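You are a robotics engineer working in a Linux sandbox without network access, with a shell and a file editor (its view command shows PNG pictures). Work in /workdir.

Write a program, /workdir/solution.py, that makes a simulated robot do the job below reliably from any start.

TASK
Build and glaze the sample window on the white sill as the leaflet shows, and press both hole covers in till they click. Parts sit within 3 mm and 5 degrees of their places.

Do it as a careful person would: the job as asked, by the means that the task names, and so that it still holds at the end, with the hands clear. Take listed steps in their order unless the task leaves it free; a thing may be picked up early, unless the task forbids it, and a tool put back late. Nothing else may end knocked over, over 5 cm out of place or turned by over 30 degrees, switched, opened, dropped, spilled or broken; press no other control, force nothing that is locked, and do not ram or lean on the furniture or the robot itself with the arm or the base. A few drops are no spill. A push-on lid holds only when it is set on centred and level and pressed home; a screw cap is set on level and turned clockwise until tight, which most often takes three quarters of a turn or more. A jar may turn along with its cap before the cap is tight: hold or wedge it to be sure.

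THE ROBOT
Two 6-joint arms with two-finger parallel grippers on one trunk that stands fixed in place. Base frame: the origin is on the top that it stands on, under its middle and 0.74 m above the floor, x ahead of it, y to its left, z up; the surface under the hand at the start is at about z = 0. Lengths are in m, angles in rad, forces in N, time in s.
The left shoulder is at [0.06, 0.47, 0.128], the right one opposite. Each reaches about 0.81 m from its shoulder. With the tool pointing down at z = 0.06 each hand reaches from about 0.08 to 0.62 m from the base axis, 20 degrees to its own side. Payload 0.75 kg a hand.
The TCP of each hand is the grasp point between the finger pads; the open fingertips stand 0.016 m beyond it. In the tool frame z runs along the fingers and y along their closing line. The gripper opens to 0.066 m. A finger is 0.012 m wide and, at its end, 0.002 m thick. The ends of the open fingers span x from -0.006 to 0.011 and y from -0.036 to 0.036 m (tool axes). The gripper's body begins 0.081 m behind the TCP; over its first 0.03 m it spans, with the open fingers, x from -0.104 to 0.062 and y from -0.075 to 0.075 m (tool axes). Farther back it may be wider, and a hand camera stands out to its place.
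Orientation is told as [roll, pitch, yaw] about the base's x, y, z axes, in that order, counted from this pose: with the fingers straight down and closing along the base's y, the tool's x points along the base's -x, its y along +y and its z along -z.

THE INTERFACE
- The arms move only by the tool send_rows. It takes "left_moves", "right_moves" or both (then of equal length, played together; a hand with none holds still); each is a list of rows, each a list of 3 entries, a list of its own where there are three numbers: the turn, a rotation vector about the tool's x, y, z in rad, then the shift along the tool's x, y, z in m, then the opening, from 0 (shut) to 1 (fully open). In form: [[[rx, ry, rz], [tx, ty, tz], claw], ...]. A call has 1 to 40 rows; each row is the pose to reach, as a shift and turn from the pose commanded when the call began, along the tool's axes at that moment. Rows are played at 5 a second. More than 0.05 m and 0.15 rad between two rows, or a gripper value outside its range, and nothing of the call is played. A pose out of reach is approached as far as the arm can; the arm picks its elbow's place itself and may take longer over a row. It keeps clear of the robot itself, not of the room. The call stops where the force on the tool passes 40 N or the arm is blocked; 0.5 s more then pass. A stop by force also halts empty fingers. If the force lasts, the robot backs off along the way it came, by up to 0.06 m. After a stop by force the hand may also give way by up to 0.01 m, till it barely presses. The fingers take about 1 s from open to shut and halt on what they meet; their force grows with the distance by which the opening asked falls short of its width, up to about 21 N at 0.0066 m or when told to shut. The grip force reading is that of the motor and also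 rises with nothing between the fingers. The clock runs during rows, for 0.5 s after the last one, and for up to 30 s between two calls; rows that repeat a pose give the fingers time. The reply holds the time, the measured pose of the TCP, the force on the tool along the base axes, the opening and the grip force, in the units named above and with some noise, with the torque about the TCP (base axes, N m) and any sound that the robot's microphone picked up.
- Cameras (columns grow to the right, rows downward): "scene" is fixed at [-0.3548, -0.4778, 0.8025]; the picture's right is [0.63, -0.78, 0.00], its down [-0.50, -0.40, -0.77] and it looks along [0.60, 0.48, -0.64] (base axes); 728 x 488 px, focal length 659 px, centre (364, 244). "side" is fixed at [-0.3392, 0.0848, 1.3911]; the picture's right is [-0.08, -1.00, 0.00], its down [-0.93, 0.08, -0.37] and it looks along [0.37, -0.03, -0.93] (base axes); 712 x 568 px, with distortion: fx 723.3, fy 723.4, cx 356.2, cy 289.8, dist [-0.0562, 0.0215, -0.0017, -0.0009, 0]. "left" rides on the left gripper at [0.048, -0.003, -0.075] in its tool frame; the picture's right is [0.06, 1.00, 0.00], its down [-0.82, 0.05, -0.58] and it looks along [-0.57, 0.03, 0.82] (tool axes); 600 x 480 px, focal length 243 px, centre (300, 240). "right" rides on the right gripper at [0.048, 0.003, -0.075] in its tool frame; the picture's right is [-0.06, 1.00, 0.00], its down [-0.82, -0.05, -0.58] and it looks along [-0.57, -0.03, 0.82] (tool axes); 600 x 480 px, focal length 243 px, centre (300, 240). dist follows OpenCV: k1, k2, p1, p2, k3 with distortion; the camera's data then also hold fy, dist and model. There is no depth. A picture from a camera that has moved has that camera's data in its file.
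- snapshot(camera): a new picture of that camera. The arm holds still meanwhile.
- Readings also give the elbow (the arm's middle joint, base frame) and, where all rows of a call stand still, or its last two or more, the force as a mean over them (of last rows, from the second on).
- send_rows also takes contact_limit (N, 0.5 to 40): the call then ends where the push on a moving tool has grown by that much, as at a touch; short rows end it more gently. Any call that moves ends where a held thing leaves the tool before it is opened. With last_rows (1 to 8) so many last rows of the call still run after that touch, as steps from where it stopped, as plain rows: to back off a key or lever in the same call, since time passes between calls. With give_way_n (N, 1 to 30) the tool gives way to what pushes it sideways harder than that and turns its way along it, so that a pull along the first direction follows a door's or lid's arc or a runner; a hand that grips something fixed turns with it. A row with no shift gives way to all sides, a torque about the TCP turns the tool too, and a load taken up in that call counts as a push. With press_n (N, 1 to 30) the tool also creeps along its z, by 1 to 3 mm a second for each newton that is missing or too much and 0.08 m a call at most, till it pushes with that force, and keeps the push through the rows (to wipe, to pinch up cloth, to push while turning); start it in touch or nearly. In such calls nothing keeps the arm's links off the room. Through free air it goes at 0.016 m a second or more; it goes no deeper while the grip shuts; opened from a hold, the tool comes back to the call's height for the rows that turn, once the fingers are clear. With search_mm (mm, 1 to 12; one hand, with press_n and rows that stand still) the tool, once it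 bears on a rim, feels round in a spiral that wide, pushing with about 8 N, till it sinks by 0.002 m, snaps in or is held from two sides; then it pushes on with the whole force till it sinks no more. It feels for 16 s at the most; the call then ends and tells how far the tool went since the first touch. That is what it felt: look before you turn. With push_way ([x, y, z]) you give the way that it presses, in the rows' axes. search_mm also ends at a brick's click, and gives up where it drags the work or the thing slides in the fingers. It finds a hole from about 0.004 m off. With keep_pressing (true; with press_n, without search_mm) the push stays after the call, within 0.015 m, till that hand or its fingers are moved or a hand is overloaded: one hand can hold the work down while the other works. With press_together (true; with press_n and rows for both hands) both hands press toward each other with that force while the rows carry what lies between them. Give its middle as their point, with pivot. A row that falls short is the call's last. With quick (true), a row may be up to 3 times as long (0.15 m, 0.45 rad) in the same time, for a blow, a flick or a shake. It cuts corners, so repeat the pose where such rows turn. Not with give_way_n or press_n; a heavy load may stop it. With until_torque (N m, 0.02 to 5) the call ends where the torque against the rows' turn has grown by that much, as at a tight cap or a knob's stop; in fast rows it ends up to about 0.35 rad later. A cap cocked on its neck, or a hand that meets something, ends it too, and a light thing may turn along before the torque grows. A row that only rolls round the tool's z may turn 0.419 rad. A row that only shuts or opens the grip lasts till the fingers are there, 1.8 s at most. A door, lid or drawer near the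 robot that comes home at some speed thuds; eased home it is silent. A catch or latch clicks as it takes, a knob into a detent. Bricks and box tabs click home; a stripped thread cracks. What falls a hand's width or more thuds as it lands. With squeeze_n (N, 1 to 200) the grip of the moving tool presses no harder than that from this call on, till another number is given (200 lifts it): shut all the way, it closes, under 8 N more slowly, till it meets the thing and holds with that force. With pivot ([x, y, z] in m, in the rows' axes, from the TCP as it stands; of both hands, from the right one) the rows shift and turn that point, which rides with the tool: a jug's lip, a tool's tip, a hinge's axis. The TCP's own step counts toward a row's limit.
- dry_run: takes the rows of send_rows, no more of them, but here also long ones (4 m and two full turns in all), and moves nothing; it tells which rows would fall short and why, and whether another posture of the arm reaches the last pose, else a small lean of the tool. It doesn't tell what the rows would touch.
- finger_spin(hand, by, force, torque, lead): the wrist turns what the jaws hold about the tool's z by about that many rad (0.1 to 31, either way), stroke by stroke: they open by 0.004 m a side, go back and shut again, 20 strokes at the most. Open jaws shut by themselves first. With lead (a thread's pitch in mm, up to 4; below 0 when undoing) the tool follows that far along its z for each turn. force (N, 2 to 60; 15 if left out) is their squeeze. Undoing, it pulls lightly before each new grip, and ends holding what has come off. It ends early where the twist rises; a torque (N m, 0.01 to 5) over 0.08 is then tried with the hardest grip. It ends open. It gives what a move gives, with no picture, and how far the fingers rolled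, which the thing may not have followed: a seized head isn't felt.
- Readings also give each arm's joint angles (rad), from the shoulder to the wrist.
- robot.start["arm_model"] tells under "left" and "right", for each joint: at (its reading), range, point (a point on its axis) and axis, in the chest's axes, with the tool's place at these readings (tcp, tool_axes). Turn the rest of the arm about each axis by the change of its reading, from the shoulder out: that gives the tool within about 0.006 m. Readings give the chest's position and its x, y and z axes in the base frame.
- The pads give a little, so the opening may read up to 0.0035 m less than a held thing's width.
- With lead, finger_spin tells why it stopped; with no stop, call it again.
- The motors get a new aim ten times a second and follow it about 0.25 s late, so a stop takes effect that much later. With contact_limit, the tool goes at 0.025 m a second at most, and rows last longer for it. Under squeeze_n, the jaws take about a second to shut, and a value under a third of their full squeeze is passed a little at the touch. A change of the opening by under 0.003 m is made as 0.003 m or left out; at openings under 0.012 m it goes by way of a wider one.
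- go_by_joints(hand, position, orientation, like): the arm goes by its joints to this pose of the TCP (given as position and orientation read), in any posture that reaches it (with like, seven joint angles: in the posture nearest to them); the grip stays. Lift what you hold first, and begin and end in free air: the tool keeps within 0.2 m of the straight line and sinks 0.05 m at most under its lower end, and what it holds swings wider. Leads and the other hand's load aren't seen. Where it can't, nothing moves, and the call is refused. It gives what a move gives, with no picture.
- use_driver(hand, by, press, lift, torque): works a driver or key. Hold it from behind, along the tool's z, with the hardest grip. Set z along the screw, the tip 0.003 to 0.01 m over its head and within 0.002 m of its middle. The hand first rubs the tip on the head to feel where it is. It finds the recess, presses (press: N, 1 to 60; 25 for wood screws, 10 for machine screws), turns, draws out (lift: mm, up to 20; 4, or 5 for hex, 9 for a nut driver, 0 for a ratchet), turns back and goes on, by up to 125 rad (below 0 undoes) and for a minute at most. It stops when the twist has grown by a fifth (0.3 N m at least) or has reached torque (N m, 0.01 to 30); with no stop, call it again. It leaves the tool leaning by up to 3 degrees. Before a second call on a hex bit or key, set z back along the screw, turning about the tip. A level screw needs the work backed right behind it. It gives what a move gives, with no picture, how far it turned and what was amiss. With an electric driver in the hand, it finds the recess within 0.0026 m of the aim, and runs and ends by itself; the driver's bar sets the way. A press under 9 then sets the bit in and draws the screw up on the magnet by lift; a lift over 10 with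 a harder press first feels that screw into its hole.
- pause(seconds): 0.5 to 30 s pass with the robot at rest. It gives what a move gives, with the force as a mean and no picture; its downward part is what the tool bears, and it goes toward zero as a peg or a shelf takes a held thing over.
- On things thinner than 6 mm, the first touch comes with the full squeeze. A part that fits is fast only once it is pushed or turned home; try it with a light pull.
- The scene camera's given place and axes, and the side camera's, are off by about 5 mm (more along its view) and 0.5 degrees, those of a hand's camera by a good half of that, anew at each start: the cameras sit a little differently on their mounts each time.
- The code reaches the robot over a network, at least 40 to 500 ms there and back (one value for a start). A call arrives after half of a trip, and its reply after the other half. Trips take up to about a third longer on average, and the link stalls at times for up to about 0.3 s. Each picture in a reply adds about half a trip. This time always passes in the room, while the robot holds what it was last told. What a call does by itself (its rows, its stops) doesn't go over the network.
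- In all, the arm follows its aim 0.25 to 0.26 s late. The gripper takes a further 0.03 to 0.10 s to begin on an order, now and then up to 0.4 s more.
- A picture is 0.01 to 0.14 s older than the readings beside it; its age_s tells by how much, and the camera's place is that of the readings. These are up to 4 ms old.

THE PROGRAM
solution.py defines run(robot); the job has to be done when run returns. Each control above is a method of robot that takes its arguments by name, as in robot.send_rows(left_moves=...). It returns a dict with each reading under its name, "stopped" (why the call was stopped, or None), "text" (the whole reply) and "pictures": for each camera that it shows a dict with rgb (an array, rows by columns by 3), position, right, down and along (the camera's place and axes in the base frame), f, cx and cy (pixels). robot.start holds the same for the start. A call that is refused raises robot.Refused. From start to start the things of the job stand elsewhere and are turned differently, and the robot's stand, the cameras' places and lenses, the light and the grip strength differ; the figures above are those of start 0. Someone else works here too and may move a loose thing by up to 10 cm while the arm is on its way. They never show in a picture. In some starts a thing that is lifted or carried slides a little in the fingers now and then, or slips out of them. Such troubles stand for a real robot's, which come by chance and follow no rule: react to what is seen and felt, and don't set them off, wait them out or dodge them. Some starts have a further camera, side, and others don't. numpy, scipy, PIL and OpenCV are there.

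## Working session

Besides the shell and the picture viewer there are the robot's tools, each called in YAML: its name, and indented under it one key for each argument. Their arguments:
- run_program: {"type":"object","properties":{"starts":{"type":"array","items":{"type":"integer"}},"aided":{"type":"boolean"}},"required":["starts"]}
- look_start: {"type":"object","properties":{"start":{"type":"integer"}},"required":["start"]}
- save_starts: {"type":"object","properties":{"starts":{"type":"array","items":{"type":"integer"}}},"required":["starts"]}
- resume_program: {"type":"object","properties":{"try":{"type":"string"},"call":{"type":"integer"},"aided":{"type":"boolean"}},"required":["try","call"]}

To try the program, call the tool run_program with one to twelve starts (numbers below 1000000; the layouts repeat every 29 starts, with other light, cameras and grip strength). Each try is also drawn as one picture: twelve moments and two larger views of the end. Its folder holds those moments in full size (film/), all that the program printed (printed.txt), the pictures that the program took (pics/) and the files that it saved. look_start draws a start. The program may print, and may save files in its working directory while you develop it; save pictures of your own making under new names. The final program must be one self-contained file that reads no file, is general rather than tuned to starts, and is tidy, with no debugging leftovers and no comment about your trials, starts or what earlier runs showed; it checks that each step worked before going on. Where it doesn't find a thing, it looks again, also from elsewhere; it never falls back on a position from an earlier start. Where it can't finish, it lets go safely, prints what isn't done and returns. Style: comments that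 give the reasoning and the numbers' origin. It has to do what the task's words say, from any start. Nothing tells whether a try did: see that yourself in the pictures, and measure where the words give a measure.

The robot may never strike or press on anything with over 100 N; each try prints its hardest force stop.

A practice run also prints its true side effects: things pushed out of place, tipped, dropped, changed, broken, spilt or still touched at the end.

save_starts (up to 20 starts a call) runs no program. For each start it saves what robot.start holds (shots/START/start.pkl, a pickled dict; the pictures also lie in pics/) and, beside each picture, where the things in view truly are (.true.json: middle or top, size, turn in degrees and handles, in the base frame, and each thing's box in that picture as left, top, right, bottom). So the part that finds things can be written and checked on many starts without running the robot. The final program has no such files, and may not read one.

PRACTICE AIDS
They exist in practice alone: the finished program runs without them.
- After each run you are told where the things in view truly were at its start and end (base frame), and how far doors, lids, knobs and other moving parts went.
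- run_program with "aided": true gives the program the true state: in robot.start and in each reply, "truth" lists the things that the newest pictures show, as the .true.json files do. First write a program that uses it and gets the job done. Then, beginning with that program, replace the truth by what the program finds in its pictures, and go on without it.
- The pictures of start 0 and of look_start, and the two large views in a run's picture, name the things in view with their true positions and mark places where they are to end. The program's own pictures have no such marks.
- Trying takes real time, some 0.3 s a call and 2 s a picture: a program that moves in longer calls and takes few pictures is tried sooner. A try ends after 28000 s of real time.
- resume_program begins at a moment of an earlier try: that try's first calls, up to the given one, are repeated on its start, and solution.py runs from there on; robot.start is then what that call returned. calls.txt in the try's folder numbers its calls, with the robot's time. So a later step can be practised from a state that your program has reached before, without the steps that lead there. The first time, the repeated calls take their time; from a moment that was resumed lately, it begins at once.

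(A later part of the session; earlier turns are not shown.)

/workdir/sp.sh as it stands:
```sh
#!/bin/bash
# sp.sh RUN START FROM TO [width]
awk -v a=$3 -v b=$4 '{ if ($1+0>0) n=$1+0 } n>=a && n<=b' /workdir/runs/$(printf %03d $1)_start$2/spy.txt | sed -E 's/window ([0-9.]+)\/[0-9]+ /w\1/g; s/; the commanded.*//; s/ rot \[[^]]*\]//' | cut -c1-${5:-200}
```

run_program:
  starts: [9,10,11,13,14,15]
  aided: true

```text
start 9: the program ran to its end; ended at 1013 s after 716 calls; force stops 0; side effects: none; picture: runs/037_start9/film.png
truly, at the start (base frame, m): frame spigot middle [0.396, -0.092, 0.023], turned 174.0 degrees; white window stile middle [0.415, 0.012, 0.052], turned -16.0 degrees; frame spigot middle [0.225, -0.047, 0.023], turned -125.0 degrees; white window mullion middle [0.388, 0.2, 0.052], turned 5.0 degrees; frame spigot middle [0.041, -0.334, 0.023], turned -38.0 degrees; white window stile middle [0.335, -0.28, 0.052], turned -171.0 degrees; blue setting block middle [0.124, 0.334, 0.009], turned 99.0 degrees; blue setting block middle [0.177, 0.298, 0.009], turned 134.0 degrees; blue setting block middle [0.497, 0.375, 0.009], turned 123.0 degrees; blue setting block middle [0.099, 0.107, 0.009], turned -127.0 degrees; green tinted pane middle [0.321, 0.415, 0.055], turned -90.0 degrees; blue tinted pane middle [0.381, 0.415, 0.055], turned -90.0 degrees; white head rail middle [0.171, 0.07, 0.019], turned -89.0 degrees; black hole cover middle [0.278, -0.215, 0.008], turned -164.0 degrees; black hole cover middle [-0.002, -0.165, 0.008], turned 88.0 degrees; leaflet middle [0.565, 0.093, 0.133], turned -90.0 degrees
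truly, at the end (base frame, m): frame spigot middle [0.291, 0.07, 0.043], turned -90.0 degrees; white window stile middle [0.291, -0.103, 0.092], turned 90.0 degrees; frame spigot middle [0.291, 0.248, 0.043], turned 90.0 degrees; white window mullion middle [0.292, 0.249, 0.092], turned 90.0 degrees; frame spigot middle [0.291, -0.108, 0.043], turned -90.0 degrees; white window stile middle [0.422, -0.311, 0.018], turned -138.0 degrees; blue setting block middle [0.291, 0.122, 0.044], turned -90.0 degrees; blue setting block middle [0.292, 0.018, 0.044], turned 90.0 degrees; blue setting block middle [0.291, 0.196, 0.044], turned -90.0 degrees; blue setting block middle [0.291, -0.056, 0.044], turned -90.0 degrees; green tinted pane middle [0.321, 0.415, 0.055], turned -90.0 degrees; blue tinted pane middle [0.381, 0.415, 0.055], turned -90.0 degrees; white head rail middle [0.171, 0.07, 0.019], turned -89.0 degrees; black hole cover middle [0.278, -0.215, 0.008], turned -164.0 degrees; black hole cover middle [-0.002, -0.165, 0.008], turned 88.0 degrees
setting block 3: let fall
mullion: let fall
mullion: the fingers did not close on the mullion
mullion: the fingers did not close on the mullion
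mullion: the fingers did not close on the mullion
mullion: the mullion is not where it was
mullion: the fingers did not close on the mullion
mullion: the fingers did not close on the mullion
mullion: the fingers did not close on the mullion
mullion: the mullion is not where it was
Stopped: Hopeless('the mullion could not be seated')
Not done: mullion, green pane, blue pane, head rail, left hole cover, right hole cover

start 10: the program ran to its end; ended at 1094 s after 624 calls; force stops 0; side effects: none; picture: runs/037_start10/film.png
truly, at the start (base frame, m): frame spigot middle [0.132, -0.189, 0.023], turned -40.0 degrees; white window stile middle [0.541, -0.372, 0.052], turned 158.0 degrees; frame spigot middle [0.169, -0.132, 0.023], turned 154.0 degrees; white window mullion middle [0.4, -0.558, 0.052], turned 27.0 degrees; frame spigot middle [0.349, -0.335, 0.023], turned 53.0 degrees; white window stile middle [0.525, -0.244, 0.052], turned -46.0 degrees; blue setting block middle [0.23, 0.113, 0.009], turned 5.0 degrees; blue setting block middle [0.427, 0.125, 0.009], turned -76.0 degrees; blue setting block middle [0.174, 0.06, 0.009], turned 79.0 degrees; blue setting block middle [0.232, 0.335, 0.009], turned -6.0 degrees; green tinted pane middle [0.371, 0.315, 0.055], turned -90.0 degrees; blue tinted pane middle [0.431, 0.315, 0.055], turned -90.0 degrees; white head rail middle [0.251, -0.167, 0.019], turned 101.0 degrees; black hole cover middle [0.127, -0.061, 0.008], turned 16.0 degrees; black hole cover middle [0.218, -0.47, 0.008], turned 64.0 degrees; leaflet middle [0.579, 0.047, 0.133], turned -93.0 degrees
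truly, at the end (base frame, m): frame spigot middle [0.341, -0.03, 0.043], turned 90.0 degrees; white window stile middle [0.341, -0.204, 0.092], turned 90.0 degrees; frame spigot middle [0.341, 0.148, 0.043], turned -90.0 degrees; white window mullion middle [0.341, -0.031, 0.092], turned 90.0 degrees; frame spigot middle [0.341, -0.208, 0.043], turned -90.0 degrees; white window stile middle [0.34, 0.143, 0.092], turned -90.0 degrees; blue setting block middle [0.341, -0.082, 0.044], turned -90.0 degrees; blue setting block middle [0.341, 0.021, 0.044], turned 90.0 degrees; blue setting block middle [0.341, -0.156, 0.044], turned -90.0 degrees; blue setting block middle [0.341, 0.096, 0.044], turned 90.0 degrees; green tinted pane middle [0.341, 0.058, 0.092], turned -90.0 degrees; blue tinted pane middle [0.342, -0.121, 0.092], turned -90.0 degrees; white head rail middle [0.341, -0.03, 0.148], turned -90.0 degrees; black hole cover middle [0.34, 0.148, 0.167], turned 140.0 degrees; black hole cover middle [0.342, -0.208, 0.167], turned 71.0 degrees
middle spigot: let fall
mullion: let fall
left hole cover: let fall
The window is built and both covers have clicked.

start 11: the program ran to its end; ended at 1119 s after 688 calls; force stops 0; side effects: none; picture: runs/037_start11/film.png
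truly, at the start (base frame, m): frame spigot middle [0.282, -0.396, 0.023], turned -130.0 degrees; white window stile middle [0.377, -0.615, 0.052], turned -35.0 degrees; frame spigot middle [0.137, -0.328, 0.023], turned 169.0 degrees; white window mullion middle [0.358, -0.505, 0.052], turned 135.0 degrees; frame spigot middle [0.435, -0.189, 0.023], turned -26.0 degrees; white window stile middle [0.105, -0.269, 0.052], turned 170.0 degrees; blue setting block middle [0.445, 0.095, 0.009], turned -40.0 degrees; blue setting block middle [0.267, 0.201, 0.009], turned -29.0 degrees; blue setting block middle [0.43, 0.159, 0.009], turned -93.0 degrees; blue setting block middle [0.616, 0.237, 0.009], turned 56.0 degrees; green tinted pane middle [0.371, 0.265, 0.055], turned -90.0 degrees; blue tinted pane middle [0.431, 0.265, 0.055], turned -90.0 degrees; white head rail middle [0.23, -0.116, 0.019], turned -90.0 degrees; black hole cover middle [0.129, -0.164, 0.008], turned 2.0 degrees; black hole cover middle [0.165, -0.556, 0.008], turned 165.0 degrees; leaflet middle [0.601, -0.112, 0.133], turned -92.0 degrees
truly, at the end (base frame, m): frame spigot middle [0.341, -0.258, 0.043], turned -90.0 degrees; white window stile middle [0.341, -0.254, 0.092], turned 90.0 degrees; frame spigot middle [0.341, -0.08, 0.043], turned 90.0 degrees; white window mullion middle [0.342, -0.08, 0.092], turned 90.0 degrees; frame spigot middle [0.341, 0.098, 0.043], turned 90.0 degrees; white window stile middle [0.342, 0.094, 0.092], turned -90.0 degrees; blue setting block middle [0.341, -0.206, 0.044], turned -90.0 degrees; blue setting block middle [0.341, -0.028, 0.044], turned -90.0 degrees; blue setting block middle [0.341, -0.132, 0.044], turned 90.0 degrees; blue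 setting block middle [0.341, 0.046, 0.044], turned -90.0 degrees; green tinted pane middle [0.342, 0.008, 0.092], turned -90.0 degrees; blue tinted pane middle [0.342, -0.168, 0.092], turned 90.0 degrees; white head rail middle [0.342, -0.08, 0.148], turned -90.0 degrees; black hole cover middle [0.342, 0.098, 0.167], turned 59.0 degrees; black hole cover middle [0.341, -0.258, 0.167], turned -164.0 degrees
left spigot: let fall
setting block 1: let fall
mullion: let fall
right hole cover: the right hole cover has shifted too far in the fingers
The window is built and both covers have clicked.

start 13: the program ran to its end; ended at 1155 s after 632 calls; force stops 0; side effects: none; picture: runs/037_start13/film.png
truly, at the start (base frame, m): frame spigot middle [0.414, -0.418, 0.023], turned -180.0 degrees; white window stile middle [0.409, -0.351, 0.052], turned -121.0 degrees; frame spigot middle [0.316, -0.477, 0.023], turned -92.0 degrees; white window mullion middle [0.462, -0.147, 0.052], turned -175.0 degrees; frame spigot middle [0.132, -0.239, 0.023], turned -126.0 degrees; white window stile middle [0.212, -0.478, 0.052], turned 75.0 degrees; blue setting block middle [0.465, 0.061, 0.009], turned -36.0 degrees; blue setting block middle [0.463, 0.236, 0.009], turned -86.0 degrees; blue setting block middle [0.489, 0.287, 0.009], turned 171.0 degrees; blue setting block middle [0.217, 0.251, 0.009], turned -176.0 degrees; green tinted pane middle [0.371, 0.365, 0.055], turned -90.0 degrees; blue tinted pane middle [0.431, 0.365, 0.055], turned -90.0 degrees; white head rail middle [0.171, 0.006, 0.019], turned 79.0 degrees; black hole cover middle [0.451, -0.088, 0.008], turned -93.0 degrees; black hole cover middle [0.136, -0.338,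 0.008], turned 101.0 degrees; leaflet middle [0.612, 0.004, 0.133], turned -91.0 degrees
truly, at the end (base frame, m): frame spigot middle [0.341, 0.02, 0.043], turned 90.0 degrees; white window stile middle [0.341, 0.194, 0.092], turned -90.0 degrees; frame spigot middle [0.341, -0.158, 0.043], turned -90.0 degrees; white window mullion middle [0.341, 0.02, 0.092], turned 90.0 degrees; frame spigot middle [0.341, 0.198, 0.043], turned -90.0 degrees; white window stile middle [0.342, -0.154, 0.092], turned 90.0 degrees; blue setting block middle [0.341, -0.106, 0.044], turned 90.0 degrees; blue setting block middle [0.341, -0.032, 0.044], turned 90.0 degrees; blue setting block middle [0.341, 0.146, 0.044], turned -90.0 degrees; blue setting block middle [0.341, 0.072, 0.044], turned -90.0 degrees; green tinted pane middle [0.34, 0.109, 0.092], turned -90.0 degrees; blue tinted pane middle [0.342, -0.07, 0.092], turned -90.0 degrees; white head rail middle [0.341, 0.02, 0.148], turned -90.0 degrees; black hole cover middle [0.341, 0.198, 0.167], turned -128.0 degrees; black hole cover middle [0.342, -0.158, 0.167], turned -159.0 degrees
left spigot: let fall
setting block 1: the setting block is not where it was
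setting block 1: let fall
mullion: let fall
The window is built and both covers have clicked.

start 14: the program ran to its end; ended at 1490 s after 840 calls; force stops 1, the hardest at 49 N; side effects: none; picture: runs/037_start14/film.png
truly, at the start (base frame, m): frame spigot middle [0.28, -0.163, 0.023], turned 84.0 degrees; white window stile middle [0.473, -0.339, 0.052], turned -132.0 degrees; frame spigot middle [0.476, -0.188, 0.023], turned -5.0 degrees; white window mullion middle [0.044, -0.281, 0.052], turned -132.0 degrees; frame spigot middle [0.362, -0.381, 0.023], turned 147.0 degrees; white window stile middle [0.428, -0.184, 0.052], turned -120.0 degrees; blue setting block middle [0.259, 0.339, 0.009], turned 83.0 degrees; blue setting block middle [0.102, 0.203, 0.009], turned 179.0 degrees; blue setting block middle [0.459, 0.194, 0.009], turned -132.0 degrees; blue setting block middle [0.164, 0.124, 0.009], turned -27.0 degrees; green tinted pane middle [0.371, 0.365, 0.055], turned -90.0 degrees; blue tinted pane middle [0.431, 0.365, 0.055], turned -90.0 degrees; white head rail middle [0.236, 0.084, 0.019], turned -84.0 degrees; black hole cover middle [0.437, -0.011, 0.008], turned 30.0 degrees; black hole cover middle [0.257, -0.4, 0.008], turned 86.0 degrees; leaflet middle [0.611, -0.001, 0.133], turned -90.0 degrees
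truly, at the end (base frame, m): frame spigot middle [0.341, 0.198, 0.043], turned -89.0 degrees; white window stile middle [0.341, -0.153, 0.092], turned 89.0 degrees; frame spigot middle [0.341, 0.02, 0.043], turned -89.0 degrees; white window mullion middle [0.341, 0.02, 0.092], turned 90.0 degrees; frame spigot middle [0.341, -0.158, 0.043], turned 89.0 degrees; white window stile middle [0.341, 0.193, 0.092], turned -88.0 degrees; blue setting block middle [0.341, 0.146, 0.044], turned 89.0 degrees; blue setting block middle [0.341, 0.071, 0.044], turned 90.0 degrees; blue setting block middle [0.341, -0.033, 0.044], turned -90.0 degrees; blue setting block middle [0.341, -0.107, 0.044], turned 89.0 degrees; green tinted pane middle [0.341, 0.108, 0.092], turned -90.0 degrees; blue tinted pane middle [0.341, -0.068, 0.092], turned 90.0 degrees; white head rail middle [0.225, -0.005, 0.028], turned -101.0 degrees; black hole cover middle [0.259, 0.169, 0.008], turned -26.0 degrees; black hole cover middle [0.19, -0.18, 0.008], turned -33.0 degrees
left stile: let fall
mullion: let fall
right hole cover: let fall
right hole cover: the hole cover is not where it was
right hole cover: the hole cover is not where it was
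right hole cover: send_rows was refused: row 1 steps farther than a row can; nothing moved
right hole cover: stopped in row 7 (right hand): the force on the tool passed its limit at 49 N (the readings are from after the stop); the commanded pose is now the measured one
right hole cover: the hole cover is not where it was
right hole cover: no hand can bring it to its place
right hole cover: the hole cover is not where it was
right hole cover: the hole cover is not where it was
Stopped: Hopeless('the right hole cover could not be seated')
Not done: right hole cover

start 15: the program ran to its end; ended at 967 s after 664 calls; force stops 0; side effects: none; picture: runs/037_start15/film.png
truly, at the start (base frame, m): frame spigot middle [0.456, -0.217, 0.023], turned -176.0 degrees; white window stile middle [0.418, 0.08, 0.052], turned -116.0 degrees; frame spigot middle [0.399, -0.331, 0.023], turned -17.0 degrees; white window mullion middle [0.019, -0.249, 0.052], turned 0.0 degrees; frame spigot middle [0.147, -0.342, 0.023], turned 99.0 degrees; white window stile middle [0.286, -0.32, 0.052], turned 46.0 degrees; blue setting block middle [0.423, 0.236, 0.009], turned -124.0 degrees; blue setting block middle [0.263, 0.013, 0.009], turned -126.0 degrees; blue setting block middle [0.245, 0.198, 0.009], turned 143.0 degrees; blue setting block middle [0.234, 0.366, 0.009], turned -50.0 degrees; green tinted pane middle [0.371, 0.365, 0.055], turned -90.0 degrees; blue tinted pane middle [0.431, 0.365, 0.055], turned -90.0 degrees; white head rail middle [0.126, 0.094, 0.019], turned -79.0 degrees; black hole cover middle [0.414, -0.109, 0.008], turned 90.0 degrees; black hole cover middle [0.465, -0.304, 0.008], turned 19.0 degrees; leaflet middle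 [0.564, 0.054, 0.133], turned -90.0 degrees
truly, at the end (base frame, m): frame spigot middle [0.341, 0.198, 0.043], turned -90.0 degrees; white window stile middle [0.341, 0.193, 0.092], turned -90.0 degrees; frame spigot middle [0.341, 0.02, 0.043], turned -90.0 degrees; white window mullion middle [0.342, 0.02, 0.092], turned 90.0 degrees; frame spigot middle [0.341, -0.158, 0.043], turned -90.0 degrees; white window stile middle [0.342, -0.154, 0.092], turned 90.0 degrees; blue setting block middle [0.341, 0.072, 0.044], turned -91.0 degrees; blue setting block middle [0.341, -0.106, 0.044], turned -90.0 degrees; blue setting block middle [0.341, -0.032, 0.044], turned 90.0 degrees; blue setting block middle [0.341, 0.146, 0.044], turned -90.0 degrees; green tinted pane middle [0.341, 0.109, 0.092], turned -90.0 degrees; blue tinted pane middle [0.342, -0.07, 0.092], turned -90.0 degrees; white head rail middle [0.341, 0.02, 0.148], turned -90.0 degrees; black hole cover middle [0.341, 0.198, 0.167], turned 131.0 degrees; black hole cover middle [0.341, -0.158, 0.167], turned 114.0 degrees
middle spigot: let fall
middle spigot: the middle spigot has shifted too far in the fingers
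setting block 1: let fall
right stile: let fall
The window is built and both covers have clicked.
```

```bash
cd /workdir; ls; wc -l src/*; ./sp.sh 037 9 0 400 220 | head -120
```

```text
__pycache__
a1.py
a2.py
a3.py
b1.py
b1b.py
b2.py
b3.py
b4.py
b5.py
base.py
bund.py
c1.py
cal0.py
cv.py
d1.py
d2.py
d3.py
d4.py
d5.py
dev.py
drops.json
e1.py
e2.py
e3.py
e4.py
e5.py
e6.py
e7.py
ed.py
ef.py
ex0.py
f1.py
from.json
full.py
g1.py
g2.py
g3.py
g4.py
g5.py
g6.py
g7.py
geo.py
h0.py
h1.py
h2.py
h3.py
h4.py
h5.py
k0.py
k1.py
l3.py
l4.py
l5.py
l6.py
lag.py
lag2.py
lg.py
m1.py
m2.py
mon.py
msill.py
old
p1.py
pics
q1.py
q2.py
q3.py
r1.py
rp.py
runs
shots
show.sh
sillfit.pkl
sillfit2.pkl
sim.py
sm.sh
solution.py
sp.sh
spy.py
src
st.py
st2.py
st3.py
start0
sv.py
t1.py
t2.py
t3.py
t4.py
t5.py
tr.py
v
w1.py
w2.py
w3.py
w4.py
x1.py
x2.py
x3.py
x4.py
x5.py
x6.py
x7.py
x8.py
x9.py
y1.py
y2.py
z1.json
z1.py
z2.json
z2.py
   150 src/10_geom.py
   257 src/20_shapes.py
   305 src/30_vision.py
   176 src/40_arm.py
   301 src/50_room.py
   108 src/60_calib.py
   241 src/65_find.py
   130 src/70_survey.py
   252 src/80_plan.py
    39 src/85_places.py
   361 src/90_hands.py
   101 src/95_job.py
  2421 totalawk: fatal: cannot open file `/workdir/runs/031_start9/spy.txt' for reading: No such file or directory
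```

```bash
cd /workdir; cat sp.sh; cat sm.sh; ls runs/037_start9 | head -80; cat spy.py
```

```text
#!/bin/bash
# sp.sh RUN START FROM TO [width]
awk -v a=$3 -v b=$4 '{ if ($1+0>0) n=$1+0 } n>=a && n<=b' /workdir/runs/$(printf %03d $1)_start$2/spy.txt | sed -E 's/window ([0-9.]+)\/[0-9]+ /w\1/g; s/; the commanded.*//; s/ rot \[[^]]*\]//' | cut -c1-${5:-200}
#!/bin/bash
# summary of runs: troubles and the end
for d in /workdir/runs/$(printf %03d $1)_start*; do echo "== $(basename $d) $(grep -c PLAN $d/spy.txt) plans, $(grep PLAN $d/spy.txt | tail -1 | grep -o 't=[0-9]*')"; grep -E "TROUBLE|NO PLAN|MISTAKEN|RETRY|MISSING|stopped|thud|not seen|out of reach" $d/spy.txt | cut -c1-${2:-200} | head -${3:-8}; done
calls.txt
film
film.png
log.pkl
o059.jpg
o063.jpg
o068.jpg
o070.jpg
o073.jpg
o075.jpg
o079.jpg
o082.jpg
o086.jpg
o091.jpg
o093.jpg
o096.jpg
o098.jpg
o100.jpg
o103.jpg
o105.jpg
o109.jpg
o125.jpg
o129.jpg
o134.jpg
o136.jpg
o139.jpg
o141.jpg
o145.jpg
o148.jpg
o152.jpg
o158.jpg
o160.jpg
o163.jpg
o165.jpg
o169.jpg
o217.jpg
o221.jpg
o226.jpg
o233.jpg
o263.jpg
o267.jpg
o272.jpg
o274.jpg
o277.jpg
o279.jpg
o283.jpg
o326.jpg
o330.jpg
o425.jpg
o429.jpg
o434.jpg
o441.jpg
o471.jpg
o475.jpg
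o480.jpg
o482.jpg
o485.jpg
o487.jpg
o489.jpg
o492.jpg
o494.jpg
o498.jpg
o500.jpg
o504.jpg
o509.jpg
o511.jpg
o514.jpg
o516.jpg
o520.jpg
o522.jpg
o526.jpg
o531.jpg
o533.jpg
o536.jpg
o538.jpg
o540.jpg
o544.jpg
o547.jpg
o551.jpg
o557.jpg
# development prints and overlays, patched in from outside
import dev, full, numpy as np, cv2, time, sys
from full import *
S=np.array([1e3]*3+[1/DEG]*3); G={'pics':True,'quiet':0}
def f1(v): return '['+' '.join('%.1f'%x for x in v)+']'
def P(*a): print(*a,file=G['f'],flush=True)
def wrap(cls,name):
    old=getattr(cls,name)
    def deco(f): setattr(cls,name,lambda *a,**k:f(old,*a,**k))
    return deco
def install(robot,job):
    G['robot']=robot; G['job']=job; G['f']=open('spy.txt','w'); G['t0']=time.time()
    N=lambda:G['robot'].n
    @wrap(Arm,'glide')
    def _(old,s,goal,*a,**k):
        point=s.holding.in_hand[:3,3] if s.holding else PAD; z=apply(s.pose(),point)[2]; r=old(s,goal,*a,**k)
        P('  %d %s dz %.1f miss %s rot %s Fz %.0f %s %s'%(N(),s.side[0],(apply(goal,point)[2]-z)*1e3,f1((apply(s.pose(),point)-apply(goal,point))*1e3),f1(to_twist(s.pose()@inverse(goal))[3:]/DEG),s.reading('contact_force')[2],sound(s),r or '')); return r
    @wrap(Arm,'stir')
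    def _(old,s,goal,*a,**k):
        point=s.holding.in_hand[:3,3]; r=old(s,goal,*a,**k)
        P('  %d %s stir miss %s Fz %.0f %s %s'%(N(),s.side[0],f1((apply(s.pose(),point)-apply(goal,point))*1e3),s.reading('contact_force')[2],sound(s),r or '')); return r
    @wrap(Insertion,'draw_back')
    def _(old,s): P(N(),'RETRY',s.place.name,f1(s.miss()*S)); return old(s)
    @wrap(Room,'intrusion')
    def _(old,s,*a):
        r=old(s,*a)
        if r>0: P(N(),'INTRUSION %.1f'%(r*1e3))
        return r
    @wrap(Arm,'follow')
    def _(old,s,path,*a,**k):
        r=old(s,path,*a,**k); P('  %d %s to %s %s %s'%(N(),s.side[0],(s.pose()[:3,3]*1e3).round(),sound(s),r or '')); return r
    @wrap(Arm,'grip')
    def _(old,s,*a,**k):
        p=apply(s.pose(),PAD); r=old(s,*a,**k); P('  %d grip %.1f -> %.1f moved %s %s'%(N(),s.opening*1e3,s.gap*1e3,f1((apply(s.pose(),PAD)-p)*1e3),sound(s))); return r
    @wrap(Arm,'look')
    def _(old,s):
        v=old(s); v.n=N(); return v
    @wrap(full,'fit_edges')
    def _(old,shape,pose,sights,frame,*a,**k):
        r=old(shape,pose,sights,frame,*a,**k)
        if not G['quiet']:
            d=G.setdefault('fits',{}); key=shape.name+(str(sights[0][0].n) if shape.name=='window' else '')
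            if key not in d or r.merit>d[key][0].merit: d[key]=(r,shape,pose,sights,frame,a[2] if len(a)>2 else ())
        return r
    def flush(tag,extra=''):
        ims={}; out=[]
        for r,shape,pose,sights,frame,bl in G.pop('fits',{}).values():
            out.append('%s %.2f/%.0f %s'%(shape.name[:6],r.support,r.found,f1((to_twist(inverse(frame)@r.pose@inverse(pose)@frame)*S)[:3 if shape.name=='window' else 6])))
            for v,c in sights:
                if hasattr(v,'n') and G['pics']: ims[v.n]=dev.draw(vars(full),v,c,shape,r.pose,ims.get(v.n),sc=2,blockers=bl,col=(0,255,255) if shape.name=='window' else (255,0,255))
        for n,im in ims.items(): cv2.imwrite('o%03d.jpg'%n,im,[1,80])
        P('  %d %s'%(N(),tag),' '.join(out),extra)
    for name in('see_loose','check_seated'):
        @wrap(Hands,name)
        def _(old,s,*a,name=name,**k):
            G.pop('fits',0)
            try: return old(s,*a,**k)
            finally: flush(name[-6:])
    @wrap(Hands,'see_held')
    def _(old,s,arm,near=None,*a,**k):
        G.pop('fits',0); x=''; before=arm.holding.in_hand
        try:
            r=old(s,arm,near,*a,**k); x='slid %s'%f1((to_twist(shift(*-PAD)@arm.holding.in_hand@inverse(before)@shift(*PAD))*S)[[0,2,4]])
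            if near is not None and G.get('seat') is not None: x+=' AT '+f1(offset(r@arm.pose()@arm.holding.in_hand,G['seat'])*S)+true_at(arm.holding)
            return r
        finally: flush('held',x)
    @wrap(Hands,'was_mistaken')
    def _(old,s,view,thing):
        G['quiet']+=1; was=thing.pose
        try: r=old(s,view,thing)
        finally: G['quiet']-=1
        if r: P(N(),'MISTAKEN',thing.shape.name,'' if thing.pose is None else f1(offset(thing.pose,was)*S))
        return r
    @wrap(Hands,'seat')
    def _(old,s,arm,seat,place): G['seat']=seat; return old(s,arm,seat,place)
    for cls,name in((Survey,'search'),(Survey,'refit_leaflet'),(Calibration,'see_sill')):
        @wrap(cls,name)
        def _(old,s,*a,name=name,**k):
            G['quiet']+=1; was=[t for t in job.room.things if t.pose is None]; t0=time.time()
            try: r=old(s,*a,**k)
            finally: G['quiet']-=1
            if name=='search': P(N(),'search %d views %.0fs:'%(len(a[0]),time.time()-t0),'; '.join('%s %s'%(t.shape.name[:7],'MISSING' if t.pose is None else '%s up%.1f'%((t.middle()*1e3).round().astype(int),t.pose[2,2])) for t in was))
            if name=='see_sill' and not r: P(N(),'sill not seen')
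            return r
    @wrap(Finder,'find_fallen')
    def _(old,s,t):
        G['quiet']+=1; t0=time.time(); was=t.pose
        try: old(s,t)
        finally: G['quiet']-=1
        P(N(),'fallen %.0fs'%(time.time()-t0),'same' if t.pose is was else '%s tilt %.0f'%((t.middle()*1e3).round(),np.arccos(t.pose[2,2])/DEG)); tell(t.shape,True)
    @wrap(Job,'plan')
    def _(old,s,place,own):
        t0=time.time(); c=old(s,place,own)
        if not c: P(N(),'NO PLAN',place.name,'(%.0fs)'%(time.time()-t0)); return c
        tl=lambda p:np.sign(c.grasp[2,0])*np.arccos(-(p@c.grasp)[2,2].clip(-1,1))/DEG
        P(N(),'PLAN',place.name,c.arm.side,'from',(c.thing.middle()*1e3).round(),'tilt %.0f/%.0f w %.0f pad %s cost %.1f'%(tl(c.start),tl(c.pose),c.width*1e3,f1(apply(c.grasp,PAD)*1e3),c.cost),'direct' if c.place else (c.pose[:2,3]*1e3).round(),'(%.0fs, t=%.0f)'%(time.time()-t0,time.time()-G['t0'])); return c
    @wrap(Job,'step')
    def _(old,s,place):
        if G.get('save',1): dev.save(s,'s%03d.pkl'%N(),full)
        try: return old(s,place)
        except Trouble as e: P(N(),'TROUBLE',e); tell(place.shape,True); raise
        except Exception as e:
            import traceback; P(N(),'TROUBLE!',repr(e),'' if isinstance(e,Hopeless) else traceback.format_exc()); raise
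        finally:
            if place.thing: tell(place.shape,False,place)
def sound(arm):
    r=arm.link.readings; return 'heard=%s'%r['heard'] if r.get('heard') else ''
def tell(shape,all_,place=None):
    for t in G['robot'].truth or []:
        if getattr(full,dev.NAMES.get(t['name'],'STAND')) is shape and ((t['tilt']>1 if all_ else norm(t['centre']-place.thing.middle())<.02)):
            P('  truth',t['centre'],'yaw',t['yaw'],'tilt',t['tilt'],t['foot_top_z'])

def true_at(thing):
    T=G['robot'].truth
    if not T: return ''
    job=G['job']; seat=apply(G['seat'],thing.shape.middle); c=[t for t in T if getattr(full,dev.NAMES.get(t['name'],'STAND')) is thing.shape]
    for t in T:
        if t['name']=='frame spigot' and abs(t['centre'][2]-.043)<.0011:
            for pl in job.places[:3]:
                d=t['centre']-apply(job.survey.jig.pose@pl.pose,SPIGOT.middle)
                if norm(d)<.015: G.setdefault('bias',{})[pl.name]=d*[1,1,0]
    if not c: return ''
    now=apply(job.room.arms[job.room.arms[1].holding is thing].pose()@thing.in_hand,thing.shape.middle); t=min(c,key=lambda t:norm(t['centre']-now))
    b=np.mean(list(G['bias'].values()),0) if G.get('bias') else 0
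    return ' TRUE %s t%d'%(((t['centre']-seat-b)*1e3).round().astype(int),t['tilt'])
```

```bash
cd /workdir; ./sp.sh 37 9 0 700 200 | grep -E "search|PLAN|MISTAKEN|TROUBLE|LET|fallen|truth|loose|seated" | head -70
```

```text
56 search 26 views 32s: rack [345 416  16] up1.0; tray [ 165 -253    5] up1.0; spigot [390 -90  24] up1.0; spigot [219 -44  24] up1.0; spigot [  36 -331   24] up1.0; setting [118 336  10] up1.0; setti
56 PLAN left spigot left from [219. -44.  24.] tilt 0/0 w 16 pad [0.0 0.0 30.0] cost 0.6 direct (5s, t=105)
  59 _loose spigot 0.78/80 [0.9 -0.4 1.1 0.0 0.0 0.1] 
  63 _loose spigot 0.87/117 [-0.2 0.0 -0.3 0.1 0.1 -0.1] 
  79 seated w0.86[-0.8 -0.1 -0.2] spigot 0.80/73 [0.4 -0.2 0.6 -0.0 0.0 0.2] 
  truth [0.291, 0.248, 0.043] yaw 90.0 tilt 0 [0.02, 0.066]
79 PLAN middle spigot right from [390. -90.  24.] tilt -15/-15 w 28 pad [0.0 0.0 30.0] cost 0.5 direct (0s, t=133)
  82 _loose spigot 0.76/78 [-0.6 0.3 0.7 0.0 0.1 0.3] 
  86 _loose spigot 0.86/146 [0.2 0.1 0.3 -0.0 0.1 -0.0] 
  109 seated w0.82[-0.1 0.2 0.2] spigot 0.76/64 [0.2 -0.1 0.8 0.1 -0.1 -0.0] 
  truth [0.291, 0.07, 0.043] yaw -90.0 tilt 0 [0.02, 0.066]
123 PLAN right spigot right from [  36. -331.   24.] tilt 22/23 w 28 pad [0.0 0.0 30.0] cost 0.8 direct (2s, t=169)
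  125 _loose spigot 0.79/84 [0.1 -0.6 0.2 -0.1 -0.1 -1.0] 
  129 _loose spigot 0.82/114 [0.2 -0.1 -0.4 0.0 0.0 -0.0] 
  145 seated w0.80[0.3 0.6 0.5] spigot 0.83/79 [-0.2 -0.3 1.1 -0.0 -0.0 0.1] 
  truth [0.291, -0.108, 0.043] yaw -90.0 tilt 0 [0.02, 0.066]
145 PLAN setting block 1 left from [490. 377.  10.] tilt 15/15 w 26 pad [0.0 5.5 13.0] cost 1.6 direct (1s, t=192)
  148 _loose settin 0.90/112 [0.4 0.4 0.9 -0.0 0.0 -0.4] 
  152 _loose settin 0.87/154 [-0.0 -0.2 -0.1 0.0 -0.0 0.1] 
  169 seated w0.82[-0.3 -0.0 -0.1] settin 0.87/112 [0.3 0.5 1.0 -0.1 -0.1 0.0] 
  truth [0.291, 0.196, 0.044] yaw -90.0 tilt 0 [0.035, 0.053]
215 PLAN setting block 2 left from [118. 336.  10.] tilt 8/8 w 22 pad [0.0 0.0 12.0] cost 5.2 [ 90. 300.] (11s, t=231)
  217 _loose settin 0.89/125 [-0.1 0.3 -0.1 -0.1 0.0 -0.0] 
  221 _loose settin 0.87/162 [-0.1 0.1 -0.4 -0.1 0.0 0.0] 
  233 _loose settin 0.90/127 [-0.4 0.1 0.9 -0.0 0.0 0.2] 
261 PLAN setting block 2 left from [ 90. 300.  10.] tilt 8/8 w 26 pad [0.0 5.5 13.0] cost 0.8 direct (4s, t=250)
  263 _loose settin 0.76/95 [-0.5 -0.7 0.4 -0.0 -0.0 -0.2] 
  267 _loose settin 0.84/152 [0.1 0.4 0.1 0.0 0.1 0.2] 
  283 seated w0.81[0.3 0.3 0.5] settin 0.84/99 [0.0 -0.1 0.7 -0.1 0.0 0.1] 
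  truth [0.291, 0.122, 0.044] yaw -90.0 tilt 0 [0.035, 0.053]
324 PLAN setting block 3 left from [172. 300.  11.] tilt -15/-15 w 26 pad [0.0 5.5 13.0] cost 1.3 direct (9s, t=283)
  326 _loose settin 0.88/94 [-0.2 0.7 -0.2 -0.1 0.1 0.2] 
  330 _loose settin 0.84/123 [-0.1 0.1 -0.5 -0.1 0.1 -0.4] 
334 LET FALL setting block 3 [191. 291. 160.]
337 TROUBLE let fall
343 search 3 views 2s: setting [248 408   9] up1.0
343 fallen 0s same
423 PLAN setting block 3 left from [248. 408.   9.] tilt -8/-8 w 22 pad [0.0 0.0 12.0] cost 4.9 [210. 360.] (21s, t=322)
  425 _loose settin 0.89/124 [-1.5 -0.2 0.8 0.1 -0.0 -0.0] 
  429 _loose settin 0.77/136 [-0.1 -0.3 -0.1 -0.0 0.1 -0.1] 
  441 _loose settin 0.82/108 [0.6 -0.9 0.6 0.0 -0.0 0.1] 
469 PLAN setting block 3 left from [211. 359.  10.] tilt 8/8 w 26 pad [0.0 5.5 13.0] cost 0.8 direct (7s, t=348)
  471 _loose settin 0.90/108 [0.1 0.2 0.7 -0.0 -0.0 0.1] 
  475 _loose settin 0.87/142 [-0.2 0.0 -0.1 -0.0 0.0 -0.0] 
  498 seated w0.83[0.7 -0.3 1.1] settin 0.85/91 [0.6 -0.3 0.1 0.1 -0.2 -0.1] 
  truth [0.292, 0.018, 0.044] yaw 90.0 tilt 0 [0.035, 0.053]
498 PLAN setting block 4 left from [ 94. 108.  10.] tilt -15/-15 w 26 pad [0.0 5.5 13.0] cost 1.2 direct (1s, t=397)
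  500 _loose settin 0.90/97 [0.0 1.2 0.6 -0.1 -0.1 0.2] 
  504 _loose settin 0.85/128 [-0.2 -0.0 -0.1 -0.0 -0.1 0.2] 
  520 seated w0.73[0.9 -0.3 0.8] settin 0.81/76 [0.6 0.5 -0.5 -0.0 -0.4 -0.1] 
  truth [0.291, -0.056, 0.044] yaw -90.0 tilt 0 [0.035, 0.053]
520 PLAN left stile left from [377. 201.  53.] tilt 0/0 w 36 pad [0.0 0.0 66.0] cost 0.0 direct (0s, t=431)
  522 _loose stile 0.88/186 [0.1 0.1 0.2 0.0 0.0 0.3] 
  526 _loose stile 0.77/240 [-0.1 -0.1 -0.3 -0.0 0.0 -0.0] 
  544 seated w0.78[-0.2 0.1 -0.6] stile 0.86/188 [0.5 -0.3 0.8 0.4 0.1 -0.1] 
544 PLAN right stile right from [410.  14.  53.] tilt 23/23 w 36 pad [0.0 0.0 66.0] cost 1.3 direct (0s, t=466)
  547 _loose stile 0.92/208 [-0.4 1.0 0.5 0.1 0.0 0.3] 
  551 _loose stile 0.79/244 [0.3 0.1 -0.1 0.1 -0.1 -0.2] 
  570 seated w0.80[-0.0 0.4 -0.1] stile 0.89/169 [-0.4 0.2 0.9 0.1 0.1 0.0] 
  truth [0.291, -0.103, 0.092] yaw 90.0 tilt 0 [0.04, 0.144]
570 PLAN mullion right from [ 333. -277.   53.] tilt 15/15 w 36 pad [0.0 0.0 66.0] cost 0.3 direct (0s, t=501)
  572 _loose mullio 0.74/193 [0.1 0.4 0.7 0.0 0.2 -1.7] 
  576 _loose mullio 0.58/186 [-0.2 0.4 -0.2 0.0 0.2 0.0] 
580 LET FALL mullion [ 355. -214.  212.]
583 TROUBLE let fall
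589 search 3 views 7s: mullion [ 415 -308   19] up-0.0
589 fallen 1s same
589 PLAN mullion right from [ 415. -308.   19.] tilt 45/45 w 41 pad [0.0 9.0 52.0] cost 5.5 direct (0s, t=527)
  591 _loose mullio 0.68/179 [0.3 0.7 0.5 -0.0 0.0 -0.2] 
  595 _loose mullio 0.55/218 [0.1 -0.2 0.0 -0.1 -0.0 -0.1] 
```

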